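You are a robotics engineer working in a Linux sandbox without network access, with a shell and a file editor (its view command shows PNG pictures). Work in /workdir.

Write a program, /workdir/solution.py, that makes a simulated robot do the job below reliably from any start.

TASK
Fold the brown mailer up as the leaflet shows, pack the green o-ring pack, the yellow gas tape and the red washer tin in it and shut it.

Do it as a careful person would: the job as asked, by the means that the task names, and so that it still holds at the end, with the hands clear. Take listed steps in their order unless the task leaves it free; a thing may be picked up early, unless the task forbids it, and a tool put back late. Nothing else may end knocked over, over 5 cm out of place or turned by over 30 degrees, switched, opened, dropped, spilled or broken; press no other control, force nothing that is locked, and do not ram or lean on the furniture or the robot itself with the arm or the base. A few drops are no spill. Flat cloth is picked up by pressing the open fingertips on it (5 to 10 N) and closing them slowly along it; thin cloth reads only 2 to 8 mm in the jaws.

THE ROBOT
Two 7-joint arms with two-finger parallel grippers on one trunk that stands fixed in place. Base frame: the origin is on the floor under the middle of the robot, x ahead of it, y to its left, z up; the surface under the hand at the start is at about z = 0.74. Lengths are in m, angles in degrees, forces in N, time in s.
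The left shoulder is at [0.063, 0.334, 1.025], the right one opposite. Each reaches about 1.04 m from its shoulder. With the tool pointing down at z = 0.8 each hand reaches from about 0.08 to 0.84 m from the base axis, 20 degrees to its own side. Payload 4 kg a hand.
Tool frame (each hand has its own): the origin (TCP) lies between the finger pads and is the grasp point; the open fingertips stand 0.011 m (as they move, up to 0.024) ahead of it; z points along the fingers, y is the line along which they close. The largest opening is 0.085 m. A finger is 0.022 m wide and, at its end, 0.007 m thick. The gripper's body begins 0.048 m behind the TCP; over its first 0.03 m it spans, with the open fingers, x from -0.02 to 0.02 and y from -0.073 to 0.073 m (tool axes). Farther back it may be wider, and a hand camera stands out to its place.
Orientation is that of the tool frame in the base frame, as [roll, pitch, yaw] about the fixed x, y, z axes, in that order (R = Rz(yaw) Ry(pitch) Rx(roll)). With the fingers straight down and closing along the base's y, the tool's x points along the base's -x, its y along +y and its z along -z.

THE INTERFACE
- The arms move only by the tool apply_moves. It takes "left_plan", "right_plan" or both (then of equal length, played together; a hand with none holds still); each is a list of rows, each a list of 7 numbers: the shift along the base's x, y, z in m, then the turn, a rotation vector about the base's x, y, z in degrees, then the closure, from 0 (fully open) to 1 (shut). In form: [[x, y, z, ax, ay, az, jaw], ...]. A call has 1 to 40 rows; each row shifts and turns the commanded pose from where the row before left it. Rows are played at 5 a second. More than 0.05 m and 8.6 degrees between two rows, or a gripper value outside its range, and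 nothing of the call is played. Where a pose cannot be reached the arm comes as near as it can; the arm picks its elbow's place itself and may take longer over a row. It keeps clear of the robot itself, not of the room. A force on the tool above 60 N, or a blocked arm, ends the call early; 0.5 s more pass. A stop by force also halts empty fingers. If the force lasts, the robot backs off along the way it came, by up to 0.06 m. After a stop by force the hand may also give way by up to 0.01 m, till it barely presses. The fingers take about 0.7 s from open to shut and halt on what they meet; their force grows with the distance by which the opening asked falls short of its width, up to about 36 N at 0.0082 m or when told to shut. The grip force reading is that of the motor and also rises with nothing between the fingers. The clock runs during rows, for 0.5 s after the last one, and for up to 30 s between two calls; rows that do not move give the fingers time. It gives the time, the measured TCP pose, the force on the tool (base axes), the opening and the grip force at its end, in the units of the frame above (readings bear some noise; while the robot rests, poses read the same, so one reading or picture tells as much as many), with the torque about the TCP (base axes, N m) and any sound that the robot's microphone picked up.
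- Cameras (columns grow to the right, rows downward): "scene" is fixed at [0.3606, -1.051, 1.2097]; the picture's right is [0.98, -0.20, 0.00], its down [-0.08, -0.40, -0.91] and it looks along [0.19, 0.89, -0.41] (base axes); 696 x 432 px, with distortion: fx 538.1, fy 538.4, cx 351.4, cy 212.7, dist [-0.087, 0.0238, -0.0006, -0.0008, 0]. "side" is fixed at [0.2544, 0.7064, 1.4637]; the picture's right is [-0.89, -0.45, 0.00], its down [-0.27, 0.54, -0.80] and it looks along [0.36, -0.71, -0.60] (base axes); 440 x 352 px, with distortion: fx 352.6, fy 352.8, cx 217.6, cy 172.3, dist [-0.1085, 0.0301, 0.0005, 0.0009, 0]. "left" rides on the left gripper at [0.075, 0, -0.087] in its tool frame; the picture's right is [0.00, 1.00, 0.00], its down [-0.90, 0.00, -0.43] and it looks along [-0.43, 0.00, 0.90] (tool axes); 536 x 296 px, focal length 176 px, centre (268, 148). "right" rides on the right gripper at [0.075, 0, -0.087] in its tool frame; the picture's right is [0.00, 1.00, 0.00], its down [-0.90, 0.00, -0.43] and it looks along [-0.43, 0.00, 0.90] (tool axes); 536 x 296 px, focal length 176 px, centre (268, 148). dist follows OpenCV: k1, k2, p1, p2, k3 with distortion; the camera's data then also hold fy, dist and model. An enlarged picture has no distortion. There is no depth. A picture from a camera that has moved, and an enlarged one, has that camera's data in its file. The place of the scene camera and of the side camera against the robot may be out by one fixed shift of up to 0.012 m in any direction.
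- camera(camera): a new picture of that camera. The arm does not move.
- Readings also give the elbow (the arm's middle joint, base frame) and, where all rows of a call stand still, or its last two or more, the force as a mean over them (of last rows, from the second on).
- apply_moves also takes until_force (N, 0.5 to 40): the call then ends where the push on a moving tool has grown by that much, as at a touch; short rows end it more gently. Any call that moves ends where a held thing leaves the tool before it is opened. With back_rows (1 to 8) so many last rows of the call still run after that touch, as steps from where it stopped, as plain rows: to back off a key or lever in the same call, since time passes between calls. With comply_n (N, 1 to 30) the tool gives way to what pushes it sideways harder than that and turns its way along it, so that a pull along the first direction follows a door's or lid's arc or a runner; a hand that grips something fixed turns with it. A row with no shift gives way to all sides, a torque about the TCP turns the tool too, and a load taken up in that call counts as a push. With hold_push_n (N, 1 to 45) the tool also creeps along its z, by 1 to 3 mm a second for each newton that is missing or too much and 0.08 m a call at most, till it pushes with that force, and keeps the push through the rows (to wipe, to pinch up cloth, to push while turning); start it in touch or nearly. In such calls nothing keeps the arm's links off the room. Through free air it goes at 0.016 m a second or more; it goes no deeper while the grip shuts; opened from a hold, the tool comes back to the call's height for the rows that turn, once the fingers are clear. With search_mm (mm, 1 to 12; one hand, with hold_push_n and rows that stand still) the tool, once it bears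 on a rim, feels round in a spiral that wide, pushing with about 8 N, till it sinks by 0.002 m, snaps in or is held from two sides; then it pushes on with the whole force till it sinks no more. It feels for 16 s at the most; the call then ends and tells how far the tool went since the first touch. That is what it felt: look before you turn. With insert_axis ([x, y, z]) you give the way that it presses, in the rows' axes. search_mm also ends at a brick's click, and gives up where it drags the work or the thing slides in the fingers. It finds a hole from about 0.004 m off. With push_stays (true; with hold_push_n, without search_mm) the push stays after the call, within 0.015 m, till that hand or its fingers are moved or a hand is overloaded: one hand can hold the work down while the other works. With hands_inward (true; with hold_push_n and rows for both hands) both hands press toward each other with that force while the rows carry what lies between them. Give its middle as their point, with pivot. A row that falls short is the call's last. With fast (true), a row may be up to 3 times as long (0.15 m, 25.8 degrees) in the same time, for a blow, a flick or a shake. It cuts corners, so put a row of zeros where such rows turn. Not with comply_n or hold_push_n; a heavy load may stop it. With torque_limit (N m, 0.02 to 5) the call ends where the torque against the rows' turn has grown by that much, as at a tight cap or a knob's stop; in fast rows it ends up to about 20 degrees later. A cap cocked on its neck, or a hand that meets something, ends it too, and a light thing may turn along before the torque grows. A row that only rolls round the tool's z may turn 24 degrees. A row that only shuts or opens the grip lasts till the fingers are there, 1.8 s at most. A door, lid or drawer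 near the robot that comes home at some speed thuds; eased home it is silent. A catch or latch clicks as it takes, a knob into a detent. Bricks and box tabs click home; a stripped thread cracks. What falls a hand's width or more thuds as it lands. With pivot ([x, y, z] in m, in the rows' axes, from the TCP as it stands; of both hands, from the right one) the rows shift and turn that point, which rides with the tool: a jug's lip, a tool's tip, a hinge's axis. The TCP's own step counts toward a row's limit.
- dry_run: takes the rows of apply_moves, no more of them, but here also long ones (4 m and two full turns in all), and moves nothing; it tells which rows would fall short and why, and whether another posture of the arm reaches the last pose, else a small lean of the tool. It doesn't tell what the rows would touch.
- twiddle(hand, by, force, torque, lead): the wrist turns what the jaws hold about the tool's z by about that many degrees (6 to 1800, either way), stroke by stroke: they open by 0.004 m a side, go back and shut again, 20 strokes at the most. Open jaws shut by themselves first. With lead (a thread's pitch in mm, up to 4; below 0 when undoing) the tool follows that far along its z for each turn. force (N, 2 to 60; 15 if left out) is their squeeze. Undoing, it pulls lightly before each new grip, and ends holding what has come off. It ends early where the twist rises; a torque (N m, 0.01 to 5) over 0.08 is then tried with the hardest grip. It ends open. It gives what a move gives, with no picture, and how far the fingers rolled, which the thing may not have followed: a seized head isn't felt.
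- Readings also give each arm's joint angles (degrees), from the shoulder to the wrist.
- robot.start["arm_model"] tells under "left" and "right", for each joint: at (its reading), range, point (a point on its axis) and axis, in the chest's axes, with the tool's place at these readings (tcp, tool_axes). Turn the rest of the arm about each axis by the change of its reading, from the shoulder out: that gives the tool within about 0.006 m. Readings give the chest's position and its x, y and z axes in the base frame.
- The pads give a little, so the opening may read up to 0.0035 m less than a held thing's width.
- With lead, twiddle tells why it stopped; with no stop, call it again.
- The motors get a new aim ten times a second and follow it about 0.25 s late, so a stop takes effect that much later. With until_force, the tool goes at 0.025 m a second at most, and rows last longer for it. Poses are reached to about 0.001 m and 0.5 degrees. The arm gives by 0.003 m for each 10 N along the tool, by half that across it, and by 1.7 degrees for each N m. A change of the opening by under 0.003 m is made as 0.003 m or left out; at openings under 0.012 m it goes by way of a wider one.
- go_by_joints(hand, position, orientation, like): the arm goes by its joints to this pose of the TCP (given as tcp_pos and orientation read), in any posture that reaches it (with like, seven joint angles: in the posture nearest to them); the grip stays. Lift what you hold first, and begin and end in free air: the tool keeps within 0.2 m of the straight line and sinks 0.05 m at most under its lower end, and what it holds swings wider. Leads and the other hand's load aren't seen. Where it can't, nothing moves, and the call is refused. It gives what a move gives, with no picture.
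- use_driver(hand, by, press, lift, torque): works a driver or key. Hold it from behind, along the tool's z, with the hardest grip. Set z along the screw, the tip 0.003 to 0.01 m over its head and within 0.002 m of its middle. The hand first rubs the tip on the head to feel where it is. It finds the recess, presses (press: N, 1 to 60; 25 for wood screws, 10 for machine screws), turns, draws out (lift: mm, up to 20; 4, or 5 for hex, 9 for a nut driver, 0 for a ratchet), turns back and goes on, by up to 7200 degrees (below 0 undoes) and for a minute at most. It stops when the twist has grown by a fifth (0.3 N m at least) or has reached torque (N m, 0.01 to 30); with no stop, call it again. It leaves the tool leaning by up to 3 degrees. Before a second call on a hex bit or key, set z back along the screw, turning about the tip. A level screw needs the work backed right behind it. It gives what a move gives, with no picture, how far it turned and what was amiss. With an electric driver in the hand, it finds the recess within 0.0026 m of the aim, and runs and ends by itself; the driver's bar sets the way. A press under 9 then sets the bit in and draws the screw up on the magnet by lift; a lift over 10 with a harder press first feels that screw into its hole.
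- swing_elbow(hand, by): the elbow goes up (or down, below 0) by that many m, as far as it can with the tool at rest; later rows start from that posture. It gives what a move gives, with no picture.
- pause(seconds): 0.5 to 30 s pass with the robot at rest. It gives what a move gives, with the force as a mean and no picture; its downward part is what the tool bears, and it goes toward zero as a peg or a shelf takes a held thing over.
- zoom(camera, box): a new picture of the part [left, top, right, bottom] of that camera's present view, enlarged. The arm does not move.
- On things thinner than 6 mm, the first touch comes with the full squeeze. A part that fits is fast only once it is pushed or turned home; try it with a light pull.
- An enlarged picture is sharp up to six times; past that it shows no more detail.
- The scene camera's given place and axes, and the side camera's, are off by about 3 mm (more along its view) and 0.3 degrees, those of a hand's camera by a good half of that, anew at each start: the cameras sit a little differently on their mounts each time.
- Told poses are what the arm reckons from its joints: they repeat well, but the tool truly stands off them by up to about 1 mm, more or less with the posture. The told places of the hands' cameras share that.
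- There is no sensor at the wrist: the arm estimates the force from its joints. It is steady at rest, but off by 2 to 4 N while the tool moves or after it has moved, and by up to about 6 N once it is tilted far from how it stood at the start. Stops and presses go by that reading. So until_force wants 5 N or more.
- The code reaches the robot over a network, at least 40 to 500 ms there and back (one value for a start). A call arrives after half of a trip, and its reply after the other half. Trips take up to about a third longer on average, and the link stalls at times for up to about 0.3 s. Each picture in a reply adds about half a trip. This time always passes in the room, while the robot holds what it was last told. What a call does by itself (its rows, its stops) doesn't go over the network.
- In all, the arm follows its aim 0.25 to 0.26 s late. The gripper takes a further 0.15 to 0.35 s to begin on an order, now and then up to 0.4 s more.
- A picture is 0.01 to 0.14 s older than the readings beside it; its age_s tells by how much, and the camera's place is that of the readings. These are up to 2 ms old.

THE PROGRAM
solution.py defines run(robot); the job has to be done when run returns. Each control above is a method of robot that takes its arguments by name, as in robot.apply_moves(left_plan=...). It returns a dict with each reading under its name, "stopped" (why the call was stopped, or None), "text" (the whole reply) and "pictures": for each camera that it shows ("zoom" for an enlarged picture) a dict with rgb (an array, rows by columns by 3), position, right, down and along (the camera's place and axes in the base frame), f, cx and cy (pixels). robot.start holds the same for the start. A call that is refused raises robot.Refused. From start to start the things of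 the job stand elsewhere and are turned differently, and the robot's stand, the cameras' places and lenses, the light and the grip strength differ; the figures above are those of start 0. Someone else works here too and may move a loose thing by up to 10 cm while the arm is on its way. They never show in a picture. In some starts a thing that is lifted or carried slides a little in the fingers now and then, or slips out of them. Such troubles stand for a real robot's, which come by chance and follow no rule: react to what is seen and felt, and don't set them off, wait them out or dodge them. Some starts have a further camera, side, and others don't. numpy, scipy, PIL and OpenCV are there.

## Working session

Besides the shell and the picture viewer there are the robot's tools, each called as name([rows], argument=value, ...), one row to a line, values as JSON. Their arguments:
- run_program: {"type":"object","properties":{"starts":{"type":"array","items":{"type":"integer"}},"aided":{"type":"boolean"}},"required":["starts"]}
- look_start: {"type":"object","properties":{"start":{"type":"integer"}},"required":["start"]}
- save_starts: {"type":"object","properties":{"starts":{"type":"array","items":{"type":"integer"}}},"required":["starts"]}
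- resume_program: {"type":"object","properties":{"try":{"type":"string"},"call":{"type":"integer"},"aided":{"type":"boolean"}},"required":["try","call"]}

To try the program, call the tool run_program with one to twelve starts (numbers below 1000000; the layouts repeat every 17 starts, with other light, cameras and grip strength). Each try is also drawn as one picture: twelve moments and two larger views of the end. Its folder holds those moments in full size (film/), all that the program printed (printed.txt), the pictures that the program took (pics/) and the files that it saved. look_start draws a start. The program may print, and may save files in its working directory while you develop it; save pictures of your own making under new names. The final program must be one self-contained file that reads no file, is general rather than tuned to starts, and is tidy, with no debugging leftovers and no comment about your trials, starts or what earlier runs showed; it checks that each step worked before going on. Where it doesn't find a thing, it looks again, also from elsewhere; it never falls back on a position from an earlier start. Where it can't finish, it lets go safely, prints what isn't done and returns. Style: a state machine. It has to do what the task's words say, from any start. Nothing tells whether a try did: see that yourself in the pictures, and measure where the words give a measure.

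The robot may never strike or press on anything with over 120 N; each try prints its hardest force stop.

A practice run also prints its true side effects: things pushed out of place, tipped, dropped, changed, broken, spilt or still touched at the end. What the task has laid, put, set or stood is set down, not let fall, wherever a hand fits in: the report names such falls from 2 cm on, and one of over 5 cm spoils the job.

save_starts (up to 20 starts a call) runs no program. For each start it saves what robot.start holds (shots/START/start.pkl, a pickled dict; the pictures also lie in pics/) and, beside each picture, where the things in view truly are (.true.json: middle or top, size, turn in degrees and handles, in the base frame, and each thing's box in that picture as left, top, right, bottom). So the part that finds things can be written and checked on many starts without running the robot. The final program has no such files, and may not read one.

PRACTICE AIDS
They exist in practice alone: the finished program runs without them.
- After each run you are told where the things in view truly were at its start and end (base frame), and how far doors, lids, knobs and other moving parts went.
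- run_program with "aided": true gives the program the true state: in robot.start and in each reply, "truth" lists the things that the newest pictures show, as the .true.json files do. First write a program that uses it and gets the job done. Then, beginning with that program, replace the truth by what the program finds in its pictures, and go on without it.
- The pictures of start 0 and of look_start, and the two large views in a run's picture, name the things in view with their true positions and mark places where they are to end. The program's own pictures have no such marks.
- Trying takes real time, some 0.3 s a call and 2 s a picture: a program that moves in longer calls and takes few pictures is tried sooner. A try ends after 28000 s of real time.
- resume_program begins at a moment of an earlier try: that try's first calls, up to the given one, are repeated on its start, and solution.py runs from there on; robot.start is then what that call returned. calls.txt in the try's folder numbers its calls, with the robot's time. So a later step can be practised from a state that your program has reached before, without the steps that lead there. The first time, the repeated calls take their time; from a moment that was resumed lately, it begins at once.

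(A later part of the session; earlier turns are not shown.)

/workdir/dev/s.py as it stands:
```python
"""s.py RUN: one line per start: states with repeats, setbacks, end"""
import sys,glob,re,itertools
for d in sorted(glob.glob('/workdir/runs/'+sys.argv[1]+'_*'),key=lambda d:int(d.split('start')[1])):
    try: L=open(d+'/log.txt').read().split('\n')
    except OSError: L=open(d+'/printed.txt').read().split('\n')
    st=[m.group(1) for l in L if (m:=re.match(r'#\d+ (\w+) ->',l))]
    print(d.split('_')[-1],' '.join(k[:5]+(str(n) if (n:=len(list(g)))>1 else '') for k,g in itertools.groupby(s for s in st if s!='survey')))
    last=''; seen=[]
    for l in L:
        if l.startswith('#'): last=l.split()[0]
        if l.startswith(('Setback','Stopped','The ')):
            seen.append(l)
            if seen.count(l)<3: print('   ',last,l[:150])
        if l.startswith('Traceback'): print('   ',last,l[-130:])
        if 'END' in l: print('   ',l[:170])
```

run_program(starts=[2,4,8,9,10,11], aided=true)

```text
start 2: the program ran to its end; ended at 1302 s after 474 calls; force stops 0; side effects: none; picture: runs/051_start2/film.png
truly, at the start (base frame, m): brown mailer middle [0.605, -0.011, 0.741], turned -111.0 degrees; green o-ring pack middle [0.77, -0.272, 0.748], turned 40.0 degrees; brown mailer inside top [0.609, -0.012, 0.743], turned -111.0 degrees; yellow gas tape middle [0.552, -0.306, 0.748], turned 136.0 degrees; red washer tin middle [0.735, 0.322, 0.748], turned -119.0 degrees; brown mailer left front ear middle [0.563, 0.135, 0.741], turned to -0.0 degrees (shut 90.0, open 0.0); brown mailer front wall middle [0.518, 0.023, 0.741], turned to 0.0 degrees (shut 90.0, open 0.0); brown mailer right inner wall middle [0.53, -0.205, 0.741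], turned to 0.0 degrees (shut 90.0, open 0.0); brown mailer right wall top middle [0.544, -0.17, 0.741], turned to 0.0 degrees (shut 90.0, open 0.0); brown mailer left outer wall middle [0.653, 0.113, 0.741], turned to -0.0 degrees (shut 90.0, open 0.0); brown mailer left wall top middle [0.667, 0.148, 0.741], turned to 0.0 degrees (shut 90.0, open 0.0); brown mailer right outer wall middle [0.557, -0.135, 0.741], turned to -0.0 degrees (shut 90.0, open 0.0); brown mailer left inner wall middle [0.68, 0.183, 0.741], turned to 0.0 degrees (shut 90.0, open 0.0); brown mailer right front ear middle [0.475, -0.091, 0.741], turned to -0.0 degrees (shut 90.0, open 0.0); brown mailer right back ear middle [0.647, -0.157, 0.741], turned to 0.0 degrees (shut 90.0, open 0.0); brown mailer left back ear middle [0.735, 0.069, 0.741], turned to 0.0 degrees (shut 90.0, open 0.0)
truly, at the end (base frame, m): brown mailer middle [0.54, 0.002, 0.741], turned -91.0 degrees; green o-ring pack middle [0.77, -0.272, 0.748], turned 40.0 degrees; brown mailer inside top [0.544, 0.001, 0.743], turned -91.0 degrees; yellow gas tape middle [0.658, -0.34, 0.748], turned 135.0 degrees; red washer tin middle [0.735, 0.322, 0.748], turned -119.0 degrees; brown mailer right lid wing middle [0.597, -0.112, 0.868], turned to -0.0 degrees (shut 90.0, open 0.0); brown mailer right back ear middle [0.571, -0.094, 0.775], turned to 89.5 degrees (shut 90.0, open 0.0); brown mailer right wall top middle [0.538, -0.094, 0.81], turned to 91.9 degrees (shut 90.0, open 0.0); brown mailer tuck flap middle [0.601, 0.0, 0.956], turned to -0.0 degrees (shut 90.0, open 0.0); brown mailer lid middle [0.6, 0.0, 0.868], turned to -0.6 degrees (shut 90.0, open 0.0); brown mailer right outer wall middle [0.538, -0.097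, 0.776], turned to 89.6 degrees (shut 90.0, open 0.0); brown mailer right inner wall middle [0.538, -0.09, 0.776], turned to 87.5 degrees (shut 90.0, open 0.0); brown mailer left lid wing middle [0.602, 0.113, 0.868], turned to -0.0 degrees (shut 90.0, open 0.0); brown mailer right front ear middle [0.505, -0.093, 0.775], turned to 89.5 degrees (shut 90.0, open 0.0); brown mailer back wall middle [0.599, 0.0, 0.776], turned to 89.9 degrees (shut 90.0, open 0.0); brown mailer left wall top middle [0.542, 0.097, 0.81], turned to 92.5 degrees (shut 90.0, open 0.0)
truly, parts that move: brown mailer left front ear turns from 90 (shut) to 0 (open) degrees: -0 at the start, -58.9 to 164.6 on the way, 89.5 at the end; brown mailer front wall turns from 90 (shut) to 0 (open) degrees: 0 at the start, 0 to 157.1 on the way, 89.4 at the end; brown mailer right inner wall turns from 90 (shut) to 0 (open) degrees: 0 at the start, 0 to 108.5 on the way, 87.5 at the end; brown mailer right wall top turns from 90 (shut) to 0 (open) degrees: 0 at the start, 0 to 98 on the way, 91.9 at the end; brown mailer left outer wall turns from 90 (shut) to 0 (open) degrees: -0 at the start, -0 to 90.4 on the way, 89.6 at the end; brown mailer left wall top turns from 90 (shut) to 0 (open) degrees: 0 at the start, 0 to 98.4 on the way, 92.5 at the end; brown mailer right outer wall turns from 90 (shut) to 0 (open) degrees: -0 at the start, -0 to 90.4 on the way, 89.6 at the end; brown mailer left inner wall turns from 90 (shut) to 0 (open) degrees: 0 at the start, -1.4 to 107.9 on the way, 86.9 at the end

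start 4: the program ran to its end; ended at 1222 s after 474 calls; force stops 0; side effects: none; picture: runs/051_start4/film.png
truly, at the start (base frame, m): brown mailer middle [0.557, -0.058, 0.741], turned -98.0 degrees; green o-ring pack middle [0.724, -0.319, 0.748], turned -162.0 degrees; brown mailer inside top [0.561, -0.059, 0.743], turned -98.0 degrees; yellow gas tape middle [0.584, -0.442, 0.748], turned 42.0 degrees; red washer tin middle [0.679, 0.296, 0.748], turned 62.0 degrees; brown mailer left outer wall middle [0.575, 0.073, 0.741], turned to -0.0 degrees (shut 90.0, open 0.0); brown mailer left wall top middle [0.58, 0.111, 0.741], turned to 0.0 degrees (shut 90.0, open 0.0); brown mailer left front ear middle [0.482, 0.074, 0.741], turned to -0.0 degrees (shut 90.0, open 0.0); brown mailer left inner wall middle [0.585, 0.148, 0.741], turned to 0.0 degrees (shut 90.0, open 0.0); brown mailer left back ear middle [0.665, 0.049, 0.741], turned to 0.0 degrees (shut 90.0, open 0.0); brown mailer front wall middle [0.465, -0.046, 0.741], turned to 0.0 degrees (shut 90.0, open 0.0); brown mailer right inner wall middle [0.529, -0.264, 0.741], turned to 0.0 degrees (shut 90.0, open 0.0); brown mailer right wall top middle [0.534, -0.228, 0.741], turned to 0.0 degrees (shut 90.0, open 0.0); brown mailer right front ear middle [0.449, -0.166, 0.741], turned to -0.0 degrees (shut 90.0, open 0.0); brown mailer right outer wall middle [0.539, -0.19, 0.741], turned to -0.0 degrees (shut 90.0, open 0.0); brown mailer back wall middle [0.65, -0.071, 0.741], turned to -0.0 degrees (shut 90.0, open 0.0)
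truly, at the end (base frame, m): brown mailer middle [0.556, 0.004, 0.741], turned -89.0 degrees; green o-ring pack middle [0.53, 0.005, 0.751], turned -90.0 degrees; brown mailer inside top [0.56, 0.005, 0.743], turned -89.0 degrees; yellow gas tape middle [0.582, -0.043, 0.751], turned 65.0 degrees; red washer tin middle [0.587, 0.027, 0.751], turned 42.0 degrees; brown mailer left lid wing middle [0.589, 0.087, 0.869], turned to 101.5 degrees (shut 90.0, open 0.0); brown mailer right lid wing middle [0.619, -0.107, 0.868], turned to 0.2 degrees (shut 90.0, open 0.0); brown mailer left wall top middle [0.553, 0.1, 0.81], turned to 90.9 degrees (shut 90.0, open 0.0); brown mailer right wall top middle [0.558, -0.091, 0.81], turned to 91.8 degrees (shut 90.0, open 0.0); brown mailer left front ear middle [0.52, 0.099, 0.775], turned to 89.5 degrees (shut 90.0, open 0.0); brown mailer right front ear middle [0.525, -0.091, 0.775], turned to 89.5 degrees (shut 90.0, open 0.0); brown mailer left outer wall middle [0.553, 0.103, 0.776], turned to 89.6 degrees (shut 90.0, open 0.0); brown mailer left inner wall middle [0.553, 0.096, 0.776], turned to 88.5 degrees (shut 90.0, open 0.0); brown mailer right outer wall middle [0.558, -0.094, 0.776], turned to 89.6 degrees (shut 90.0, open 0.0); brown mailer right inner wall middle [0.558, -0.087, 0.776], turned to 87.6 degrees (shut 90.0, open 0.0); brown mailer left back ear middle [0.586, 0.1, 0.775], turned to 89.5 degrees (shut 90.0, open 0.0)
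truly, parts that move: brown mailer left outer wall turns from 90 (shut) to 0 (open) degrees: -0 at the start, -0 to 90.4 on the way, 89.6 at the end; brown mailer left wall top turns from 90 (shut) to 0 (open) degrees: 0 at the start, -0.1 to 98.2 on the way, 90.9 at the end; brown mailer left front ear turns from 90 (shut) to 0 (open) degrees: -0 at the start, -40.7 to 168.9 on the way, 89.5 at the end; brown mailer left inner wall turns from 90 (shut) to 0 (open) degrees: 0 at the start, -1 to 108.9 on the way, 88.5 at the end; brown mailer left back ear turns from 90 (shut) to 0 (open) degrees: 0 at the start, -43 to 162.1 on the way, 89.5 at the end; brown mailer front wall turns from 90 (shut) to 0 (open) degrees: 0 at the start, 0 to 152.2 on the way, 89.4 at the end; brown mailer right inner wall turns from 90 (shut) to 0 (open) degrees: 0 at the start, 0 to 107.9 on the way, 87.6 at the end; brown mailer right wall top turns from 90 (shut) to 0 (open) degrees: 0 at the start, 0 to 99.1 on the way, 91.8 at the end

start 8: the program ran to its end; ended at 1680 s after 682 calls; force stops 0; side effects: none; picture: runs/051_start8/film.png
truly, at the start (base frame, m): brown mailer middle [0.545, -0.075, 0.741], turned -78.0 degrees; green o-ring pack middle [0.526, -0.423, 0.748], turned 136.0 degrees; brown mailer inside top [0.549, -0.074, 0.743], turned -78.0 degrees; yellow gas tape middle [0.769, -0.281, 0.748], turned 61.0 degrees; red washer tin middle [0.669, 0.294, 0.748], turned 152.0 degrees; brown mailer right inner wall middle [0.59, -0.278, 0.741], turned to 0.0 degrees (shut 90.0, open 0.0); brown mailer right wall top middle [0.582, -0.242, 0.741], turned to 0.0 degrees (shut 90.0, open 0.0); brown mailer right front ear middle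 [0.482, -0.213, 0.741], turned to -0.0 degrees (shut 90.0, open 0.0); brown mailer right outer wall middle [0.574, -0.205, 0.741], turned to -0.0 degrees (shut 90.0, open 0.0); brown mailer left front ear middle [0.429, 0.024, 0.741], turned to -0.0 degrees (shut 90.0, open 0.0); brown mailer left wall top middle [0.509, 0.092, 0.741], turned to 0.0 degrees (shut 90.0, open 0.0); brown mailer left outer wall middle [0.517, 0.055, 0.741], turned to -0.0 degrees (shut 90.0, open 0.0); brown mailer left inner wall middle [0.501, 0.128, 0.741], turned to 0.0 degrees (shut 90.0, open 0.0); brown mailer right back ear middle [0.662, -0.173, 0.741], turned to 0.0 degrees (shut 90.0, open 0.0); brown mailer left back ear middle [0.609, 0.063, 0.741], turned to 0.0 degrees (shut 90.0, open 0.0); brown mailer front wall middle [0.454, -0.095, 0.741], turned to 0.0 degrees (shut 90.0, open 0.0)
truly, at the end (base frame, m): brown mailer middle [0.551, -0.009, 0.741], turned -91.0 degrees; green o-ring pack middle [0.522, -0.011, 0.751], turned -91.0 degrees; brown mailer inside top [0.555, -0.009, 0.743], turned -91.0 degrees; yellow gas tape middle [0.579, -0.051, 0.751], turned 56.0 degrees; red washer tin middle [0.578, 0.018, 0.751], turned 131.0 degrees; brown mailer right wall top middle [0.549, -0.104, 0.811], turned to 90.3 degrees (shut 90.0, open 0.0); brown mailer left wall top middle [0.554, 0.087, 0.811], turned to 87.4 degrees (shut 90.0, open 0.0); brown mailer right front ear middle [0.516, -0.103, 0.775], turned to 89.5 degrees (shut 90.0, open 0.0); brown mailer right outer wall middle [0.549, -0.107, 0.776], turned to 89.6 degrees (shut 90.0, open 0.0); brown mailer right inner wall middle [0.549, -0.1, 0.776], turned to 89.1 degrees (shut 90.0, open 0.0);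 brown mailer left front ear middle [0.521, 0.087, 0.775], turned to 89.5 degrees (shut 90.0, open 0.0); brown mailer right lid wing middle [0.551, -0.091, 0.783], turned to 101.0 degrees (shut 90.0, open 0.0); brown mailer left outer wall middle [0.554, 0.09, 0.776], turned to 89.6 degrees (shut 90.0, open 0.0); brown mailer right back ear middle [0.581, -0.105, 0.774], turned to 89.5 degrees (shut 90.0, open 0.0); brown mailer left inner wall middle [0.554, 0.083, 0.777], turned to 92.0 degrees (shut 90.0, open 0.0); brown mailer left lid wing middle [0.555, 0.072, 0.783], turned to 103.2 degrees (shut 90.0, open 0.0)
truly, parts that move: brown mailer right inner wall turns from 90 (shut) to 0 (open) degrees: 0 at the start, 0 to 99.8 on the way, 89.1 at the end; brown mailer right wall top turns from 90 (shut) to 0 (open) degrees: 0 at the start, 0 to 98.4 on the way, 90.3 at the end; brown mailer right front ear turns from 90 (shut) to 0 (open) degrees: -0 at the start, -60.4 to 161.3 on the way, 89.5 at the end; brown mailer right outer wall turns from 90 (shut) to 0 (open) degrees: -0 at the start, -0.1 to 90.4 on the way, 89.6 at the end; brown mailer left front ear turns from 90 (shut) to 0 (open) degrees: -0 at the start, -51.4 to 169.3 on the way, 89.5 at the end; brown mailer left wall top turns from 90 (shut) to 0 (open) degrees: 0 at the start, 0 to 98.3 on the way, 87.4 at the end; brown mailer left outer wall turns from 90 (shut) to 0 (open) degrees: -0 at the start, -0 to 90.4 on the way, 89.6 at the end; brown mailer left inner wall turns from 90 (shut) to 0 (open) degrees: 0 at the start, -1.4 to 99.6 on the way, 92 at the end

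start 9: the program ran to its end; ended at 1161 s after 435 calls; force stops 0; side effects: none; picture: runs/051_start9/film.png
truly, at the start (base frame, m): brown mailer middle [0.493, -0.208, 0.741], turned -88.0 degrees; green o-ring pack middle [0.696, -0.411, 0.748], turned -35.0 degrees; brown mailer inside top [0.497, -0.208, 0.743], turned -88.0 degrees; yellow gas tape middle [0.443, -0.513, 0.748], turned -156.0 degrees; red washer tin middle [0.677, 0.335, 0.748], turned -180.0 degrees; brown mailer right wall top middle [0.499, -0.378, 0.741], turned to 0.0 degrees (shut 90.0, open 0.0); brown mailer right inner wall middle [0.5, -0.416, 0.741], turned to 0.0 degrees (shut 90.0, open 0.0); brown mailer right outer wall middle [0.497, -0.341, 0.741], turned to -0.0 degrees (shut 90.0, open 0.0); brown mailer right front ear middle [0.405, -0.332, 0.741], turned to -0.0 degrees (shut 90.0, open 0.0); brown mailer right back ear middle [0.589, -0.326, 0.741], turned to 0.0 degrees (shut 90.0, open 0.0); brown mailer left inner wall middle [0.486, 0.0, 0.741], turned to 0.0 degrees (shut 90.0, open 0.0); brown mailer left front ear middle [0.397, -0.09, 0.741], turned to -0.0 degrees (shut 90.0, open 0.0); brown mailer left wall top middle [0.487, -0.037, 0.741], turned to 0.0 degrees (shut 90.0, open 0.0); brown mailer front wall middle [0.4, -0.211, 0.741], turned to 0.0 degrees (shut 90.0, open 0.0); brown mailer left outer wall middle [0.488, -0.075, 0.741], turned to -0.0 degrees (shut 90.0, open 0.0); brown mailer back wall middle [0.586, -0.205, 0.741], turned to -0.0 degrees (shut 90.0, open 0.0)
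truly, at the end (base frame, m): brown mailer middle [0.559, 0.003, 0.741], turned -90.0 degrees; green o-ring pack middle [0.535, 0.004, 0.751], turned 89.0 degrees; brown mailer inside top [0.563, 0.003, 0.743], turned -90.0 degrees; yellow gas tape middle [0.587, -0.046, 0.751], turned -137.0 degrees; red washer tin middle [0.588, 0.023, 0.751], turned 160.0 degrees; brown mailer right lid wing middle [0.619, -0.11, 0.868], turned to 0.2 degrees (shut 90.0, open 0.0); brown mailer left lid wing middle [0.594, 0.085, 0.869], turned to 101.2 degrees (shut 90.0, open 0.0); brown mailer left wall top middle [0.558, 0.098, 0.811], turned to 90.4 degrees (shut 90.0, open 0.0); brown mailer right wall top middle [0.559, -0.092, 0.81], turned to 91.0 degrees (shut 90.0, open 0.0); brown mailer left front ear middle [0.526, 0.098, 0.775], turned to 89.5 degrees (shut 90.0, open 0.0); brown mailer right front ear middle [0.526, -0.092, 0.775], turned to 89.5 degrees (shut 90.0, open 0.0); brown mailer left outer wall middle [0.558, 0.101, 0.776], turned to 89.6 degrees (shut 90.0, open 0.0); brown mailer right outer wall middle [0.559, -0.096, 0.776], turned to 89.6 degrees (shut 90.0, open 0.0); brown mailer left inner wall middle [0.559, 0.094, 0.776], turned to 89.0 degrees (shut 90.0, open 0.0); brown mailer right inner wall middle [0.559, -0.089, 0.776], turned to 88.4 degrees (shut 90.0, open 0.0); brown mailer left back ear middle [0.591, 0.098, 0.775], turned to 89.5 degrees (shut 90.0, open 0.0)
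truly, parts that move: brown mailer right wall top turns from 90 (shut) to 0 (open) degrees: 0 at the start, 0 to 98.5 on the way, 91 at the end; brown mailer right inner wall turns from 90 (shut) to 0 (open) degrees: 0 at the start, 0 to 107.6 on the way, 88.4 at the end; brown mailer right outer wall turns from 90 (shut) to 0 (open) degrees: -0 at the start, -0 to 90.4 on the way, 89.6 at the end; brown mailer right front ear turns from 90 (shut) to 0 (open) degrees: -0 at the start, -60.4 to 163.8 on the way, 89.5 at the end; brown mailer right back ear turns from 90 (shut) to 0 (open) degrees: 0 at the start, -59.9 to 165.5 on the way, 89.5 at the end; brown mailer left inner wall turns from 90 (shut) to 0 (open) degrees: 0 at the start, -1.1 to 102.9 on the way, 89 at the end; brown mailer left front ear turns from 90 (shut) to 0 (open) degrees: -0 at the start, -48.2 to 168.8 on the way, 89.5 at the end; brown mailer left wall top turns from 90 (shut) to 0 (open) degrees: 0 at the start, 0 to 98.2 on the way, 90.4 at the end

start 10: the program ran to its end; ended at 1478 s after 480 calls; force stops 0; side effects: none; picture: runs/051_start10/film.png
truly, at the start (base frame, m): brown mailer middle [0.574, -0.075, 0.741], turned -123.0 degrees; green o-ring pack middle [0.509, -0.42, 0.748], turned 73.0 degrees; brown mailer inside top [0.578, -0.077, 0.743], turned -123.0 degrees; yellow gas tape middle [0.381, -0.346, 0.748], turned -74.0 degrees; red washer tin middle [0.379, 0.319, 0.748], turned -63.0 degrees; brown mailer right inner wall middle [0.462, -0.25, 0.741], turned to 0.0 degrees (shut 90.0, open 0.0); brown mailer right back ear middle [0.586, -0.227, 0.741], turned to 0.0 degrees (shut 90.0, open 0.0); brown mailer right wall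 top middle [0.482, -0.219, 0.741], turned to 0.0 degrees (shut 90.0, open 0.0); brown mailer right outer wall middle [0.502, -0.187, 0.741], turned to -0.0 degrees (shut 90.0, open 0.0); brown mailer right lid wing middle [0.669, -0.27, 0.741], turned to 0.0 degrees (shut 90.0, open 0.0); brown mailer front wall middle [0.496, -0.024, 0.741], turned to 0.0 degrees (shut 90.0, open 0.0); brown mailer right front ear middle [0.431, -0.127, 0.741], turned to -0.0 degrees (shut 90.0, open 0.0); brown mailer left front ear middle [0.562, 0.077, 0.741], turned to -0.0 degrees (shut 90.0, open 0.0); brown mailer back wall middle [0.653, -0.126, 0.741], turned to -0.0 degrees (shut 90.0, open 0.0); brown mailer lid middle [0.73, -0.175, 0.741], turned to -0.0 degrees (shut 90.0, open 0.0); brown mailer left outer wall middle [0.646, 0.037, 0.741], turned to -0.0 degrees (shut 90.0, open 0.0)
truly, at the end (base frame, m): brown mailer middle [0.545, -0.002, 0.741], turned -90.0 degrees; green o-ring pack middle [0.504, -0.467, 0.748], turned 76.0 degrees; brown mailer inside top [0.549, -0.002, 0.743], turned -90.0 degrees; yellow gas tape middle [0.381, -0.346, 0.748], turned -74.0 degrees; red washer tin middle [0.446, 0.423, 0.748], turned -63.0 degrees; brown mailer right lid wing middle [0.606, -0.115, 0.868], turned to 0.2 degrees (shut 90.0, open 0.0); brown mailer left lid wing middle [0.605, 0.111, 0.868], turned to 0.0 degrees (shut 90.0, open 0.0); brown mailer right wall top middle [0.545, -0.098, 0.81], turned to 90.7 degrees (shut 90.0, open 0.0); brown mailer right outer wall middle [0.545, -0.101, 0.776], turned to 89.6 degrees (shut 90.0, open 0.0); brown mailer right front ear middle [0.512, -0.098, 0.775], turned to 89.5 degrees (shut 90.0, open 0.0); brown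 mailer tuck flap middle [0.606, -0.002, 0.956], turned to -0.0 degrees (shut 90.0, open 0.0); brown mailer right inner wall middle [0.545, -0.094, 0.776], turned to 88.7 degrees (shut 90.0, open 0.0); brown mailer right back ear middle [0.578, -0.097, 0.775], turned to 89.5 degrees (shut 90.0, open 0.0); brown mailer left wall top middle [0.544, 0.093, 0.81], turned to 93.2 degrees (shut 90.0, open 0.0); brown mailer left front ear middle [0.511, 0.092, 0.775], turned to 89.5 degrees (shut 90.0, open 0.0); brown mailer left outer wall middle [0.544, 0.096, 0.776], turned to 89.6 degrees (shut 90.0, open 0.0)
truly, parts that move: brown mailer right inner wall turns from 90 (shut) to 0 (open) degrees: 0 at the start, -0.3 to 103.1 on the way, 88.7 at the end; brown mailer right back ear turns from 90 (shut) to 0 (open) degrees: 0 at the start, -58.9 to 167.6 on the way, 89.5 at the end; brown mailer right wall top turns from 90 (shut) to 0 (open) degrees: 0 at the start, 0 to 98.1 on the way, 90.7 at the end; brown mailer right outer wall turns from 90 (shut) to 0 (open) degrees: -0 at the start, -0 to 90.4 on the way, 89.6 at the end; brown mailer right lid wing turns from 90 (shut) to 0 (open) degrees: 0 at the start, 0 to 0.2 on the way, 0.2 at the end; brown mailer front wall turns from 90 (shut) to 0 (open) degrees: 0 at the start, 0 to 149.6 on the way, 88.9 at the end; brown mailer right front ear turns from 90 (shut) to 0 (open) degrees: -0 at the start, -58.9 to 161.1 on the way, 89.5 at the end; brown mailer left front ear turns from 90 (shut) to 0 (open) degrees: -0 at the start, -32.1 to 166.5 on the way, 89.5 at the end

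start 11: the program ran to its end; ended at 1544 s after 515 calls; force stops 4, the hardest at 90 N; side effects: none; picture: runs/051_start11/film.png
truly, at the start (base frame, m): brown mailer middle [0.565, 0.026, 0.741], turned 114.0 degrees; green o-ring pack middle [0.668, -0.266, 0.748], turned -145.0 degrees; brown mailer inside top [0.561, 0.024, 0.743], turned 114.0 degrees; yellow gas tape middle [0.431, -0.293, 0.748], turned 57.0 degrees; red washer tin middle [0.573, 0.335, 0.748], turned 84.0 degrees; brown mailer left lid wing middle [0.442, -0.153, 0.741], turned to 0.0 degrees (shut 90.0, open 0.0); brown mailer left back ear middle [0.53, -0.122, 0.741], turned to 0.0 degrees (shut 90.0, open 0.0); brown mailer left inner wall middle [0.65, -0.164, 0.741], turned to 0.0 degrees (shut 90.0, open 0.0); brown mailer left wall top middle [0.635, -0.13, 0.741], turned to 0.0 degrees (shut 90.0, open 0.0); brown mailer right back ear middle [0.431, 0.099, 0.741], turned to 0.0 degrees (shut 90.0, open 0.0); brown mailer left outer wall middle [0.619, -0.095, 0.741], turned to -0.0 degrees (shut 90.0, open 0.0); brown mailer right outer wall middle [0.511, 0.147, 0.741], turned to -0.0 degrees (shut 90.0, open 0.0); brown mailer right wall top middle [0.495, 0.182, 0.741], turned to 0.0 degrees (shut 90.0, open 0.0); brown mailer right inner wall middle [0.48, 0.216, 0.741], turned to 0.0 degrees (shut 90.0, open 0.0); brown mailer right lid wing middle [0.349, 0.053, 0.741], turned to 0.0 degrees (shut 90.0, open 0.0); brown mailer back wall middle [0.479, -0.012, 0.741], turned to -0.0 degrees (shut 90.0, open 0.0)
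truly, at the end (base frame, m): brown mailer middle [0.54, -0.005, 0.741], turned -89.0 degrees; green o-ring pack middle [0.68, -0.36, 0.748], turned -145.0 degrees; brown mailer inside top [0.544, -0.005, 0.743], turned -89.0 degrees; yellow gas tape middle [0.442, -0.424, 0.748], turned 57.0 degrees; red washer tin middle [0.657, 0.34, 0.748], turned 84.0 degrees; brown mailer right lid wing middle [0.604, -0.117, 0.868], turned to -0.1 degrees (shut 90.0, open 0.0); brown mailer left lid wing middle [0.6, 0.109, 0.868], turned to 0.0 degrees (shut 90.0, open 0.0); brown mailer right wall top middle [0.542, -0.1, 0.81], turned to 92.7 degrees (shut 90.0, open 0.0); brown mailer left inner wall middle [0.537, 0.203, 0.742], turned to 0.0 degrees (shut 90.0, open 0.0); brown mailer right front ear middle [0.508, -0.101, 0.776], turned to 89.5 degrees (shut 90.0, open 0.0); brown mailer left wall top middle [0.538, 0.166, 0.742], turned to 0.1 degrees (shut 90.0, open 0.0); brown mailer left front ear middle [0.505, 0.092, 0.776], turned to 84.6 degrees (shut 90.0, open 0.0); brown mailer right outer wall middle [0.542, -0.104, 0.776], turned to 89.6 degrees (shut 90.0, open 0.0); brown mailer right inner wall middle [0.542, -0.096, 0.776], turned to 86.7 degrees (shut 90.0, open 0.0); brown mailer left outer wall middle [0.539, 0.128, 0.742], turned to 0.1 degrees (shut 90.0, open 0.0); brown mailer right back ear middle [0.575, -0.1, 0.775], turned to 89.5 degrees (shut 90.0, open 0.0)
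truly, parts that move: brown mailer left lid wing turns from 90 (shut) to 0 (open) degrees: 0 at the start, 0 to 0.2 on the way, 0 at the end; brown mailer left back ear turns from 90 (shut) to 0 (open) degrees: 0 at the start, -60.2 to 171.6 on the way, 88.3 at the end; brown mailer left inner wall turns from 90 (shut) to 0 (open) degrees: 0 at the start, -0.2 to 0.1 on the way, 0 at the end; brown mailer left wall top turns from 90 (shut) to 0 (open) degrees: 0 at the start, 0 to 0.2 on the way, 0.1 at the end; brown mailer right back ear turns from 90 (shut) to 0 (open) degrees: 0 at the start, -62.8 to 168.1 on the way, 89.5 at the end; brown mailer left outer wall turns from 90 (shut) to 0 (open) degrees: -0 at the start, -0 to 0.5 on the way, 0.1 at the end; brown mailer right outer wall turns from 90 (shut) to 0 (open) degrees: -0 at the start, -0 to 90.4 on the way, 89.6 at the end; brown mailer right wall top turns from 90 (shut) to 0 (open) degrees: 0 at the start, 0 to 94.6 on the way, 92.7 at the end
```

```bash
cd /workdir; python3 dev/s.py 051; for s in 2 4 8 9 10 11; do echo == $s; grep -B3 -m1 "^Setback" runs/051_start$s/log.txt | cut -c1-220; done
```

```text
start2 make_4 calib lift_2 raise3 fold_4 strai2 roll_3 pack recov7 pack recov7 pack recov2
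    #354 Setback in pack: a pose was out of reach
    #355 Setback in recover: a pose was out of reach
    #356 Setback in recover: a pose was out of reach
    #413 Setback in pack: a pose was out of reach
    #474 ^^^^ File "solution.py", line 883, in attempt raise GiveUp(f"could not {what}") <run_path>.GiveUp: could not get over the setbacks
start4 make_3 calib lift_2 raise3 fold_3 strai2 roll_3 pack stow pack stow2 pack stow pack shut_ recov
    #464 Setback in shut_lid: a pose was out of reach
    #474 ^^^^^^^^^^^^^ File "solution.py", line 883, in attempt raise GiveUp(f"could not {what}") <run_path>.GiveUp: could not shut the lid
start8 make_4 calib lift_2 raise3 fold_4 strai2 roll_3 pack stow pack stow2 pack stow pack shut_
    #682 shut_lid -> END t=1679 at=[20. -5. -1.] err=[-1.1 3.4 -0.1] true:gre[ 3. -29. 11.] yel[42. 29. 11.] red[-27. 26. 11.]
start9 make_3 calib lift_2 raise recov raise3 fold_3 strai2 roll_3 pack stow pack stow2 pack stow pack shut_ recov
    #72 Setback in raise_walls: go_by_joints was refused: it found no way there; nothing moved
    #424 Setback in shut_lid: a pose was out of reach
    #434 ^^^^^^^^^^^^^ File "solution.py", line 883, in attempt raise GiveUp(f"could not {what}") <run_path>.GiveUp: could not shut the lid
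start10 make_5 calib lift_2 raise3 fold_3 strai2 roll_3 pack5
    #480 File "solution.py", line 883, in attempt raise GiveUp(f"could not {what}") <run_path>.GiveUp: could not pack the green o-ring pack
start11 make_10 calib lift_2 raise3 fold_5 strai2 roll_ recov roll_ recov roll_ recov roll_ recov
    #381 Setback in roll_sides: stopped in row 1 (right hand): the force on the tool passed its limit at 67 N (the readings are from after the stop); the comma
    #415 Setback in roll_sides: stopped in row 1 (right hand): the force on the tool passed its limit at 90 N (the readings are from after the stop); the comma
    #461 Setback in roll_sides: stopped in row 1 (right hand): the force on the tool passed its limit at 68 N (the readings are from after the stop); the comma
    #492 Setback in roll_sides: stopped in row 2 (right hand): the force on the tool passed its limit at 67 N (the readings are from after the stop); the comma
    #515 ^ File "solution.py", line 883, in attempt raise GiveUp(f"could not {what}") <run_path>.GiveUp: could not lock the right side wall
== 2
#344 roll_sides -> roll_sides t=1060 at=[10. -0. -2.] err=[-0.5 -3. -0.3]
#344 roll_sides -> pack t=1060 at=[10. -0. -2.] err=[-0.5 -3. -0.3]
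#354 apply_moves ['right hand out of reach, approached as far as the arm can: row 9 (row 9: joint 4 at its end (1 is at the shoulder); short by 0.007 m and 0.0 degrees)']
Setback in pack: a pose was out of reach
== 4
#461 swept L lag=[0.1 0.1 0.8] F=[-2 -3 0] g=85.1 err=[-0.9 2.1 -0.1] lw=149
#462 clamped L lag=[ 1. -0. 0.1] F=[ 1 -3 0] g=7.7 lw=172
#464 apply_moves ['right hand out of reach, approached as far as the arm can: row 5 (row 5: joint 4 at its end (1 is at the shoulder); short by 0.008 m and 0.0 degrees)']
Setback in shut_lid: a pose was out of reach
== 8
== 9
#72 look 0.67 at=[ 2. 3. -1.] err=[ 0.5 -1.2 0.1] rfe=41/38 rbe=41/37
#72 lift_ears -> lift_ears t=195 at=[ 2. 3. -1.] err=[ 0.5 -1.2 0.1]
#72 lift_ears -> raise_walls t=195 at=[ 2. 3. -1.] err=[ 0.5 -1.2 0.1]
Setback in raise_walls: go_by_joints was refused: it found no way there; nothing moved
== 10
== 11
#379 eased R lag=[ 4.6 -2.5 12.6] F=[1 3 1] g=15.2 err=[-0.4 3. 1.6]
#380 palm -3 R lag=[ 2.4 -1.2 13.8] F=[-1 -1 39] g=15.2 err=[-1.2 3. 1.4] rt=93 ri=88
#381 apply_moves ['stopped in row 1 (right hand): the force on the tool passed its limit at 67 N (the readings are from after the stop); the commanded pose is now the measured one']
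Setback in roll_sides: stopped in row 1 (right hand): the force on the tool passed its limit at 67 N (the readings are from after the stop); the commanded pose is now the measured one
```

```bash
cd /workdir; sed -n '/straighten_walls -> roll_sides/,/#415/p' runs/051_start11/log.txt | grep -v "left the tool\|hold \|->" | cut -c1-130 | head -40; echo; sed -n '/roll_sides -> pack/,$p' runs/051_start10/log.txt | grep -v carried | cut -c1-150 | head -14;  echo; grep -c squared runs/051*/log.txt; grep -A2 squared runs/051_start8/log.txt | grep -v "left the\|^--" | cut -c1-110 | head -24; sed -n '/#35[3-7] /p' runs/051_start2/log.txt | cut -c1-250
```

```text
#346 look 0.81 at=[ 6. -6. 0.] err=[-1.2 -4.4 0.1] rbe=90/87
#352 preload 0.5 R lag=[ 1.6 0.6 -0.1] F=[4 2 2] g=85.1 err=[-1.2 -4.1 0.1]
#353 lifted R lag=[ 0.6 -0.1 0.2] F=[2 2 2] g=85.1 fw=83 rfe=71 ro=28 rt=46 ri=13
#359 look 0.78 at=[ 6. -6. 0.] err=[-0.4 -4.2 0.2] fw=95/82! rfe=74/70! rbe=91/87 ro=9/? ri=18/? lbe=84/89!
#363 raised R lag=[ 0.9 0.1 -0.1] F=[3 5 4] g=85.1 fw=76 rfe=93 ro=90 rt=44 ri=9
#365 over R lag=[-0. 0.2 0.4] F=[2 1 3] g=0.0 rfe=97 rbe=90 rt=63 ri=12
#367 level R lag=[-0.3 -0.3 0.6] F=[1 0 4] g=46.7 err=[-2.2 -0.2 0.1] rfe=92 ri=61
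#368 down R lag=[-0.6 -0.1 1.1] F=[0 0 2] g=39.9 err=[-2.2 -0.2 0.1] rfe=89 rt=58 ri=88
#369 low R lag=[-1.7 0.2 0.6] F=[-4 3 1] g=15.2 err=[-2.2 -0.2 0.1] ro=90 rt=52 ri=122
#371 palm 4 R lag=[-1.2 0.1 10.4] F=[-9 2 27] g=14.4 err=[-2.2 0. 0.1] rt=55 ri=119
#372 shut R lag=[ 1. 0.2 10.1] F=[-6 3 31] g=9.1 err=[-2.2 0. 0.1] rt=60
#373 eased R lag=[ 1.9 -0.5 10.8] F=[1 2 3] g=15.2 ri=118
#374 palm 1 R lag=[ 0.1 -0.6 12. ] F=[-1 -3 31] g=15.2 rt=68 ri=108
#375 shut R lag=[ 2.2 -0.1 11.5] F=[-6 2 35] g=9.1 rt=72
#376 eased R lag=[ 3. -1.3 12.3] F=[0 2 3] g=15.2
#377 apply_moves ['heard: click, click']
#377 palm -1 R lag=[ 1.1 -0. 12.4] F=[-3 2 36] g=15.2 rt=82 ri=98
#378 shut R lag=[ 3.1 -0.4 11.9] F=[-12 6 37] g=9.5 fw=86 rt=90 ri=91
#379 eased R lag=[ 4.6 -2.5 12.6] F=[1 3 1] g=15.2 err=[-0.4 3. 1.6]
#380 palm -3 R lag=[ 2.4 -1.2 13.8] F=[-1 -1 39] g=15.2 err=[-1.2 3. 1.4] rt=93 ri=88
#381 apply_moves ['stopped in row 1 (right hand): the force on the tool passed its limit at 67 N (the readings are from after the 
Setback in roll_sides: stopped in row 1 (right hand): the force on the tool passed its limit at 67 N (the readings are from after 
#392 look 0.80 at=[ 5. -8. -0.] err=[-0.8 -1.1 -0.2] rfe=74/90! ro=89/90 rt=21/93! ri=90/86
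#396 look 0.80 at=[ 5. -8. -0.] err=[-1.3 -0.8 -0.2] fw=95/88! rt=22/93! ri=91/86!
#402 level R lag=[ 0.1 0.1 -0.3] F=[1 2 0] g=46.7
#403 down R lag=[ 0.2 -0.4 -0.1] F=[2 0 0] g=37.6
#404 low R lag=[0.5 0.7 0. ] F=[0 3 2] g=14.4
#405 palm 4 R lag=[-0.3 -0.4 7.1] F=[-3 0 21] g=14.4
#406 shut R lag=[ 0.9 -0.1 7. ] F=[-2 0 23] g=9.1
#407 eased R lag=[ 1.2 -0.7 7.7] F=[2 0 3] g=15.2
#408 palm 1 R lag=[0.6 0.4 9.8] F=[-1 -2 24] g=15.2
#409 shut R lag=[1.4 0.6 9.9] F=[-6 -1 26] g=9.1
#410 eased R lag=[ 2. 0.2 10.2] F=[-1 3 4] g=15.2
#411 palm -1 R lag=[ 1.7 0.7 11.3] F=[-9 6 35] g=15.2
#412 shut R lag=[ 2.7 -0.1 11.4] F=[-12 6 34] g=9.5 rt=94 ri=86
#413 eased R lag=[ 3.4 -1.1 11.5] F=[-1 4 2] g=15.2
#414 palm -3 R lag=[ 2.4 0.1 13.3] F=[-4 4 38] g=15.2
#415 apply_moves ['stopped in row 1 (right hand): the force on the tool passed its limit at 90 N (the readings are from after the 

#350 roll_sides -> pack t=1097 at=[15. -2. 1.] err=[0.6 0.3 0.4]
#358 green o-ring pack 0.93
#360 green o-ring pack 0.93
#367 green o-ring pack 0.93
#369 green o-ring pack 0.92
#372 gripped R lag=[-0.1 -0.2 0.9] F=[-1 -1 3] g=69.9
#377 set down R lag=[0. 0.1 0. ] F=[-1 -1 0] g=76.8 true:gre[457. -42. 8.] yel[ 343. -165. 8.] red[-426. -97. 8.]
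#378 pack -> pack t=1168 at=[15. -2. 1.] err=[0.6 0.3 0.4]
#393 green o-ring pack 0.93
#395 green o-ring pack 0.92
#398 gripped R lag=[0.2 0. 0.3] F=[-1 0 0] g=69.2
#403 set down R lag=[0.3 0.6 2.1] F=[ 1 0 -1] g=77.5 true:gre[461. -41. 8.] yel[ 343. -165. 8.] red[-426. -97. 8.]
#404 pack -> pack t=1247 at=[15. -2. 1.] err=[0.6 0.3 0.4]
#418 green o-ring pack 0.94

runs/051_start10/log.txt:1
runs/051_start11/log.txt:3
runs/051_start2/log.txt:7
runs/051_start4/log.txt:3
runs/051_start8/log.txt:15
runs/051_start9/log.txt:1
#198 squared L lag=[0. 0. 0.] F=[ 2 0 12] g=86.4 err=[0. 5. 7.1]
#204 look 0.76 at=[ 8. -3. -5.] err=[-0.6 1.6 0.2]
#210 squared L lag=[0. 0. 0.] F=[ 4 -2 12] g=86.4 err=[-0.6 5. 7. ]
#216 look 0.77 at=[ 7. -4. -5.] err=[-1.2 0.5 0.2] rfe=89/85
#219 look 0.76 at=[ 7. -8. -5.] err=[-2.1 -4. 0.1] rfe=90/85!
#222 squared L lag=[0. 0. 0.] F=[ 2 0 11] g=86.1 err=[-0.8 4. 6.9]
#228 look 0.77 at=[ 8. -3. -5.] err=[-1.1 1. 0.1]
#231 look 0.84 at=[ 8. -0. -5.] err=[-0.5 3.9 0.3]
#258 squared L lag=[0. 0. 0.] F=[ 1 1 12] g=86.1 err=[-1. 3.8 6.7]
#264 look 0.79 at=[ 8. -3. -4.] err=[-1.3 0.4 0.3]
#267 look 0.80 at=[ 7. -6. -4.] err=[-1.7 -2.4 0.3] rfe=88/85
#270 squared L lag=[0. 0. 0.] F=[ 2 1 11] g=86.1 err=[-1.4 3.8 6.6]
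#276 look 0.79 at=[ 8. -3. -4.] err=[-1.1 0.7 0.2]
#279 look 0.79 at=[ 7. -6. -5.] err=[-2. -3. 0.1] rfe=89/85
#282 squared L lag=[0. 0. 0.] F=[ 1 1 12] g=86.1 err=[-1.8 3.8 6.5]
#288 look 0.79 at=[ 8. -3. -4.] err=[-1.2 0.9 0.2]
#291 look 0.76 at=[ 8. -6. -4.] err=[-1.9 -2. 0.2]
#321 squared L lag=[0. 0. 0.] F=[ 2 -3 11] g=86.4 err=[-2. 5.4 7.2]
#327 look 0.81 at=[ 8. -5. -5.] err=[-1.3 0.7 -0.1]
#330 look 0.80 at=[ 8. -8. -5.] err=[-2.2 -2.4 0.1] rfe=89/85 lfe=84/88
#333 squared L lag=[0. 0. 0.] F=[ 4 -1 12] g=86.4 err=[-2. 5.6 7.2]
#339 look 0.81 at=[ 9. -4. -5.] err=[-1.1 1.2 0. ]
#342 look 0.81 at=[ 8. -7. -5.] err=[-1.9 -2.5 0.1] rfe=89/85 lfe=84/88!
#345 squared L lag=[0. 0. 0.] F=[ 2 1 12] g=86.4 err=[-2. 4.2 7.2]
#354 apply_moves ['right hand out of reach, approached as far as the arm can: row 9 (row 9: joint 4 at its end (1 is at the shoulder); short by 0.007 m and 0.0 degrees)']
#354 pack -> recover t=1080 at=[10. -0. -2.] err=[-0.2 -2.7 -0.5]
#355 apply_moves ['right hand out of reach, approached as far as the arm can: row 1 (row 1: joint 4 at its end (1 is at the shoulder); short by 0.005 m and 0.0 degrees)']
#355 recover -> recover t=1081 at=[10. -0. -2.] err=[-0.2 -2.7 -0.5]
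#356 apply_moves ['right hand out of reach, approached as far as the arm can: row 1 (row 1: joint 4 at its end (1 is at the shoulder); short by 0.005 m and 0.0 degrees)']
#356 recover -> recover t=1082 at=[10. -0. -2.] err=[-0.2 -2.7 -0.5]
#357 apply_moves ['right hand out of reach, approached as far as the arm can: row 1 (row 1: joint 4 at its end (1 is at the shoulder); short by 0.006 m and 0.0 degrees)']
#357 recover -> recover t=1084 at=[10. -0. -2.] err=[-0.2 -2.7 -0.5]
```

```bash
cd /workdir; sed -n '/raise_walls -> fold_ears/,/straighten_walls -> roll_sides/p' runs/051_start11/log.txt | grep -v "left the tool\|hold \|->" | cut -c1-125; for s in 2 4 9 10; do grep -h -B2 squared runs/051_start$s/log.txt | grep -v "hold\|^--\|left the" | cut -c1-75 | head -6 | paste - - ; done; grep -h "swept.*fe=\|nudged" runs/051_start{2,4,8,9,10}/log.txt | cut -c6-125 | sed 's/lag=\[[^]]*\]//; s/g=0.0//'
```

```text
#228 look 0.80 at=[10. -4. 1.] err=[ 0.2 -4.2 -0.4]
#234 behind R lag=[0.2 0.6 1. ] F=[-1 2 2] g=0.0 err=[ 0.2 -3.7 -0.3]
#235 swept R lag=[15.7 12.9 1.3] F=[17 15 4] g=0.0 err=[ 0.4 -5.7 1.7] rfe=121
#237 behind R lag=[ 0.6 -0.1 -0.2] F=[-2 2 2] g=0.0 err=[ 0.3 -5.7 2. ] rfe=64
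#238 swept R lag=[ 0. -0.5 0.3] F=[-1 1 3] g=0.0 err=[ 0.3 -5.7 2. ] bw=79 rbe=168 rw=-2
#249 look 0.80 at=[ 9. 2. -1.] err=[-0.9 -0.5 0.1] fw=90/? bw=78/? rfe=65/64 rbe=87/87
#252 look 0.78 at=[10. -0. -2.] err=[-0.4 -2. -0.5]
#258 behind R lag=[-0.1 0.1 -0.6] F=[-1 3 1] g=0.0 err=[-0.4 -2. -0.5]
#259 swept R lag=[14.8 11.2 0.2] F=[17 14 4] g=0.0 err=[ 0.6 -4.1 2.2] rfe=125
#270 look 0.80 at=[ 9. 4. -4.] err=[-0.2 0.2 0.2] fw=90/? rfe=69/70
#273 look 0.84 at=[ 9. 6. -4.] err=[-0.3 1.6 0.4]
#279 behind L lag=[0.6 0.3 0.3] F=[0 2 1] g=0.0 fw=92 lfe=-27
#280 swept L lag=[-13.8 12.1 1.1] F=[-16 16 2] g=0.0 err=[ 0.8 3.8 -3.1] lfe=125
#282 behind L lag=[0.6 0.3 0.6] F=[ 2 2 -1] g=0.0 err=[ 0.8 3.8 -3.1] fw=90 lfe=67 lbe=-25
#283 swept L lag=[0.3 0.1 1.3] F=[0 0 1] g=0.0 err=[ 0.7 3.9 -3. ] bw=75 lbe=172
#294 look 0.80 at=[ 7. 1. -1.] err=[-0.6 -1.2 0.1] fw=92/? bw=74/? lfe=67/67 lbe=89/89
#297 look 0.84 at=[ 8. 2. -0.] err=[-0.5 0.1 0.3]
#303 behind L lag=[ 0.4 -0.7 0.4] F=[3 2 2] g=0.0
#304 swept L lag=[-0.2 -0.2 0.2] F=[2 2 0] g=0.0 err=[-0.3 1.5 -2. ] fw=83 lfe=162
#315 look 0.81 at=[7. 0. 2.] err=[-0.7 0. 0.1] fw=84/? lfe=87/85
#318 look 0.79 at=[ 6. -1. 1.] err=[-1.9 -1.4 -0.4]
#324 nudged R lag=[ 0.4 -0.7 -0.8] F=[0 1 2] g=0.0 err=[-2.6 -0.9 -0.5] fw=92
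#331 nudged R lag=[2.4 3.2 0.9] F=[-1 10 1] g=0.0 bw=92
#342 look 0.83 at=[ 6. -3. 0.] err=[-0.4 -0.9 0.1] fw=93/? bw=90/?
#114 look 0.80 at=[ 1. 1. -2.] err=[-1.6 -3.7 0.4] rfe=40/37	#117 squared L lag=[0. 0. 0.] F=[-3 -4 12] g=86.1 err=[-1. -1.6 2.7]
#370 look 0.94 at=[ 9. 1. -1.] err=[-1.3 -2.2 0.3] li=90/87	#373 squared L lag=[0. 0. 0.] F=[-3 1 12] g=85.6 err=[-2. -2. 3.1]
#382 look 0.94 at=[ 9. -0. -1.] err=[-1.2 -2.5 0.2] li=90/87	#385 squared L lag=[0. 0. 0.] F=[-1 2 11] g=85.6 err=[-2. -2. 3.1]
#108 look 0.83 at=[ 4. -3. -2.] err=[1.6 0.2 0.4] rfe=41/37!	#111 squared L lag=[0. 0. 0.] F=[ 0 -4 12] g=86.1 err=[3.2 3.6 3.3]
#120 look 0.83 at=[ 6. -3. -1.] err=[0.9 0.6 0.6] rfe=41/37!	#123 squared L lag=[0. 0. 0.] F=[ 1 -4 12] g=86.1 err=[2. 3.2 3.1]
#132 look 0.82 at=[ 7. -3. -0.] err=[ 1.2 -0.1 0.5] rfe=42/37!	#135 squared L lag=[0. 0. 0.] F=[ 1 -4 12] g=86.1 err=[1.8 3. 2.9]
#95 look 0.75 at=[ 2. 1. -1.] err=[ 0.7 -2.2 0.2] rfe=42/37!	#98 squared L lag=[0. 0. 0.] F=[-2 -2 11] g=86.1
#139 look 0.71 at=[ 2. -5. -1.] err=[ 0.5 -3. 0.3]	#142 squared L lag=[0. 0. 0.] F=[ 1 -4 12] g=86.4
swept R  F=[18 12 2]  err=[-0. -5.2 2.9] rfe=122
swept R  F=[0 1 1]  err=[-1.2 -2.2 1.7] fw=81 rfe=162
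swept L  F=[-1 -3 1]  fw=80 lfe=165
nudged R  F=[-2 -6 1]  err=[-3.4 -0.3 -0.2] fw=92
nudged R  F=[-1 6 0]  bw=92
swept R  F=[ 1 0 -1]  err=[1.7 3.1 0.2] fw=81 rfe=165
swept L  F=[-1 0 -1]  err=[-1.8 2.2 -0.1] fw=78 lfe=169
nudged R  F=[ 2 -6 1]  fw=92
nudged R  F=[ 2 4 -2]  fw=88 bw=92
swept R  F=[16 12 1]  err=[-0.9 -5.7 2.9] rfe=122
swept R  F=[-2 1 -1]  err=[-2.2 -4.7 1.5] fw=78 rfe=161
swept L  F=[ 0 1 -3]  err=[-1.4 3.9 0. ] fw=79 lfe=169
nudged R  F=[-1 -4 -1]  err=[-3.3 -1.6 -0.3] fw=92
nudged R  F=[-1 6 -3]  fw=89 bw=92
swept R  F=[-2 2 -4]  fw=79 rfe=164
swept L  F=[-1 2 3]  fw=80 lfe=169
nudged R  F=[ 2 -2 -3]  err=[-0.8 4.3 -0.6] fw=92
nudged R  F=[-2 8 -3]  err=[1.2 5.7 0.6] fw=89 bw=92
swept R  F=[ 1 4 -1]  err=[ 1. -3. 0.7] fw=79 rfe=161
swept L  F=[-1 3 2]  err=[-0.7 3.8 -0.2] lfe=166
nudged R  F=[ 3 -1 2]  err=[-1.7 2.9 -0.8] fw=92
nudged R  F=[ 1 8 -2]  err=[0.5 4.7 0.9] fw=88 bw=92
```

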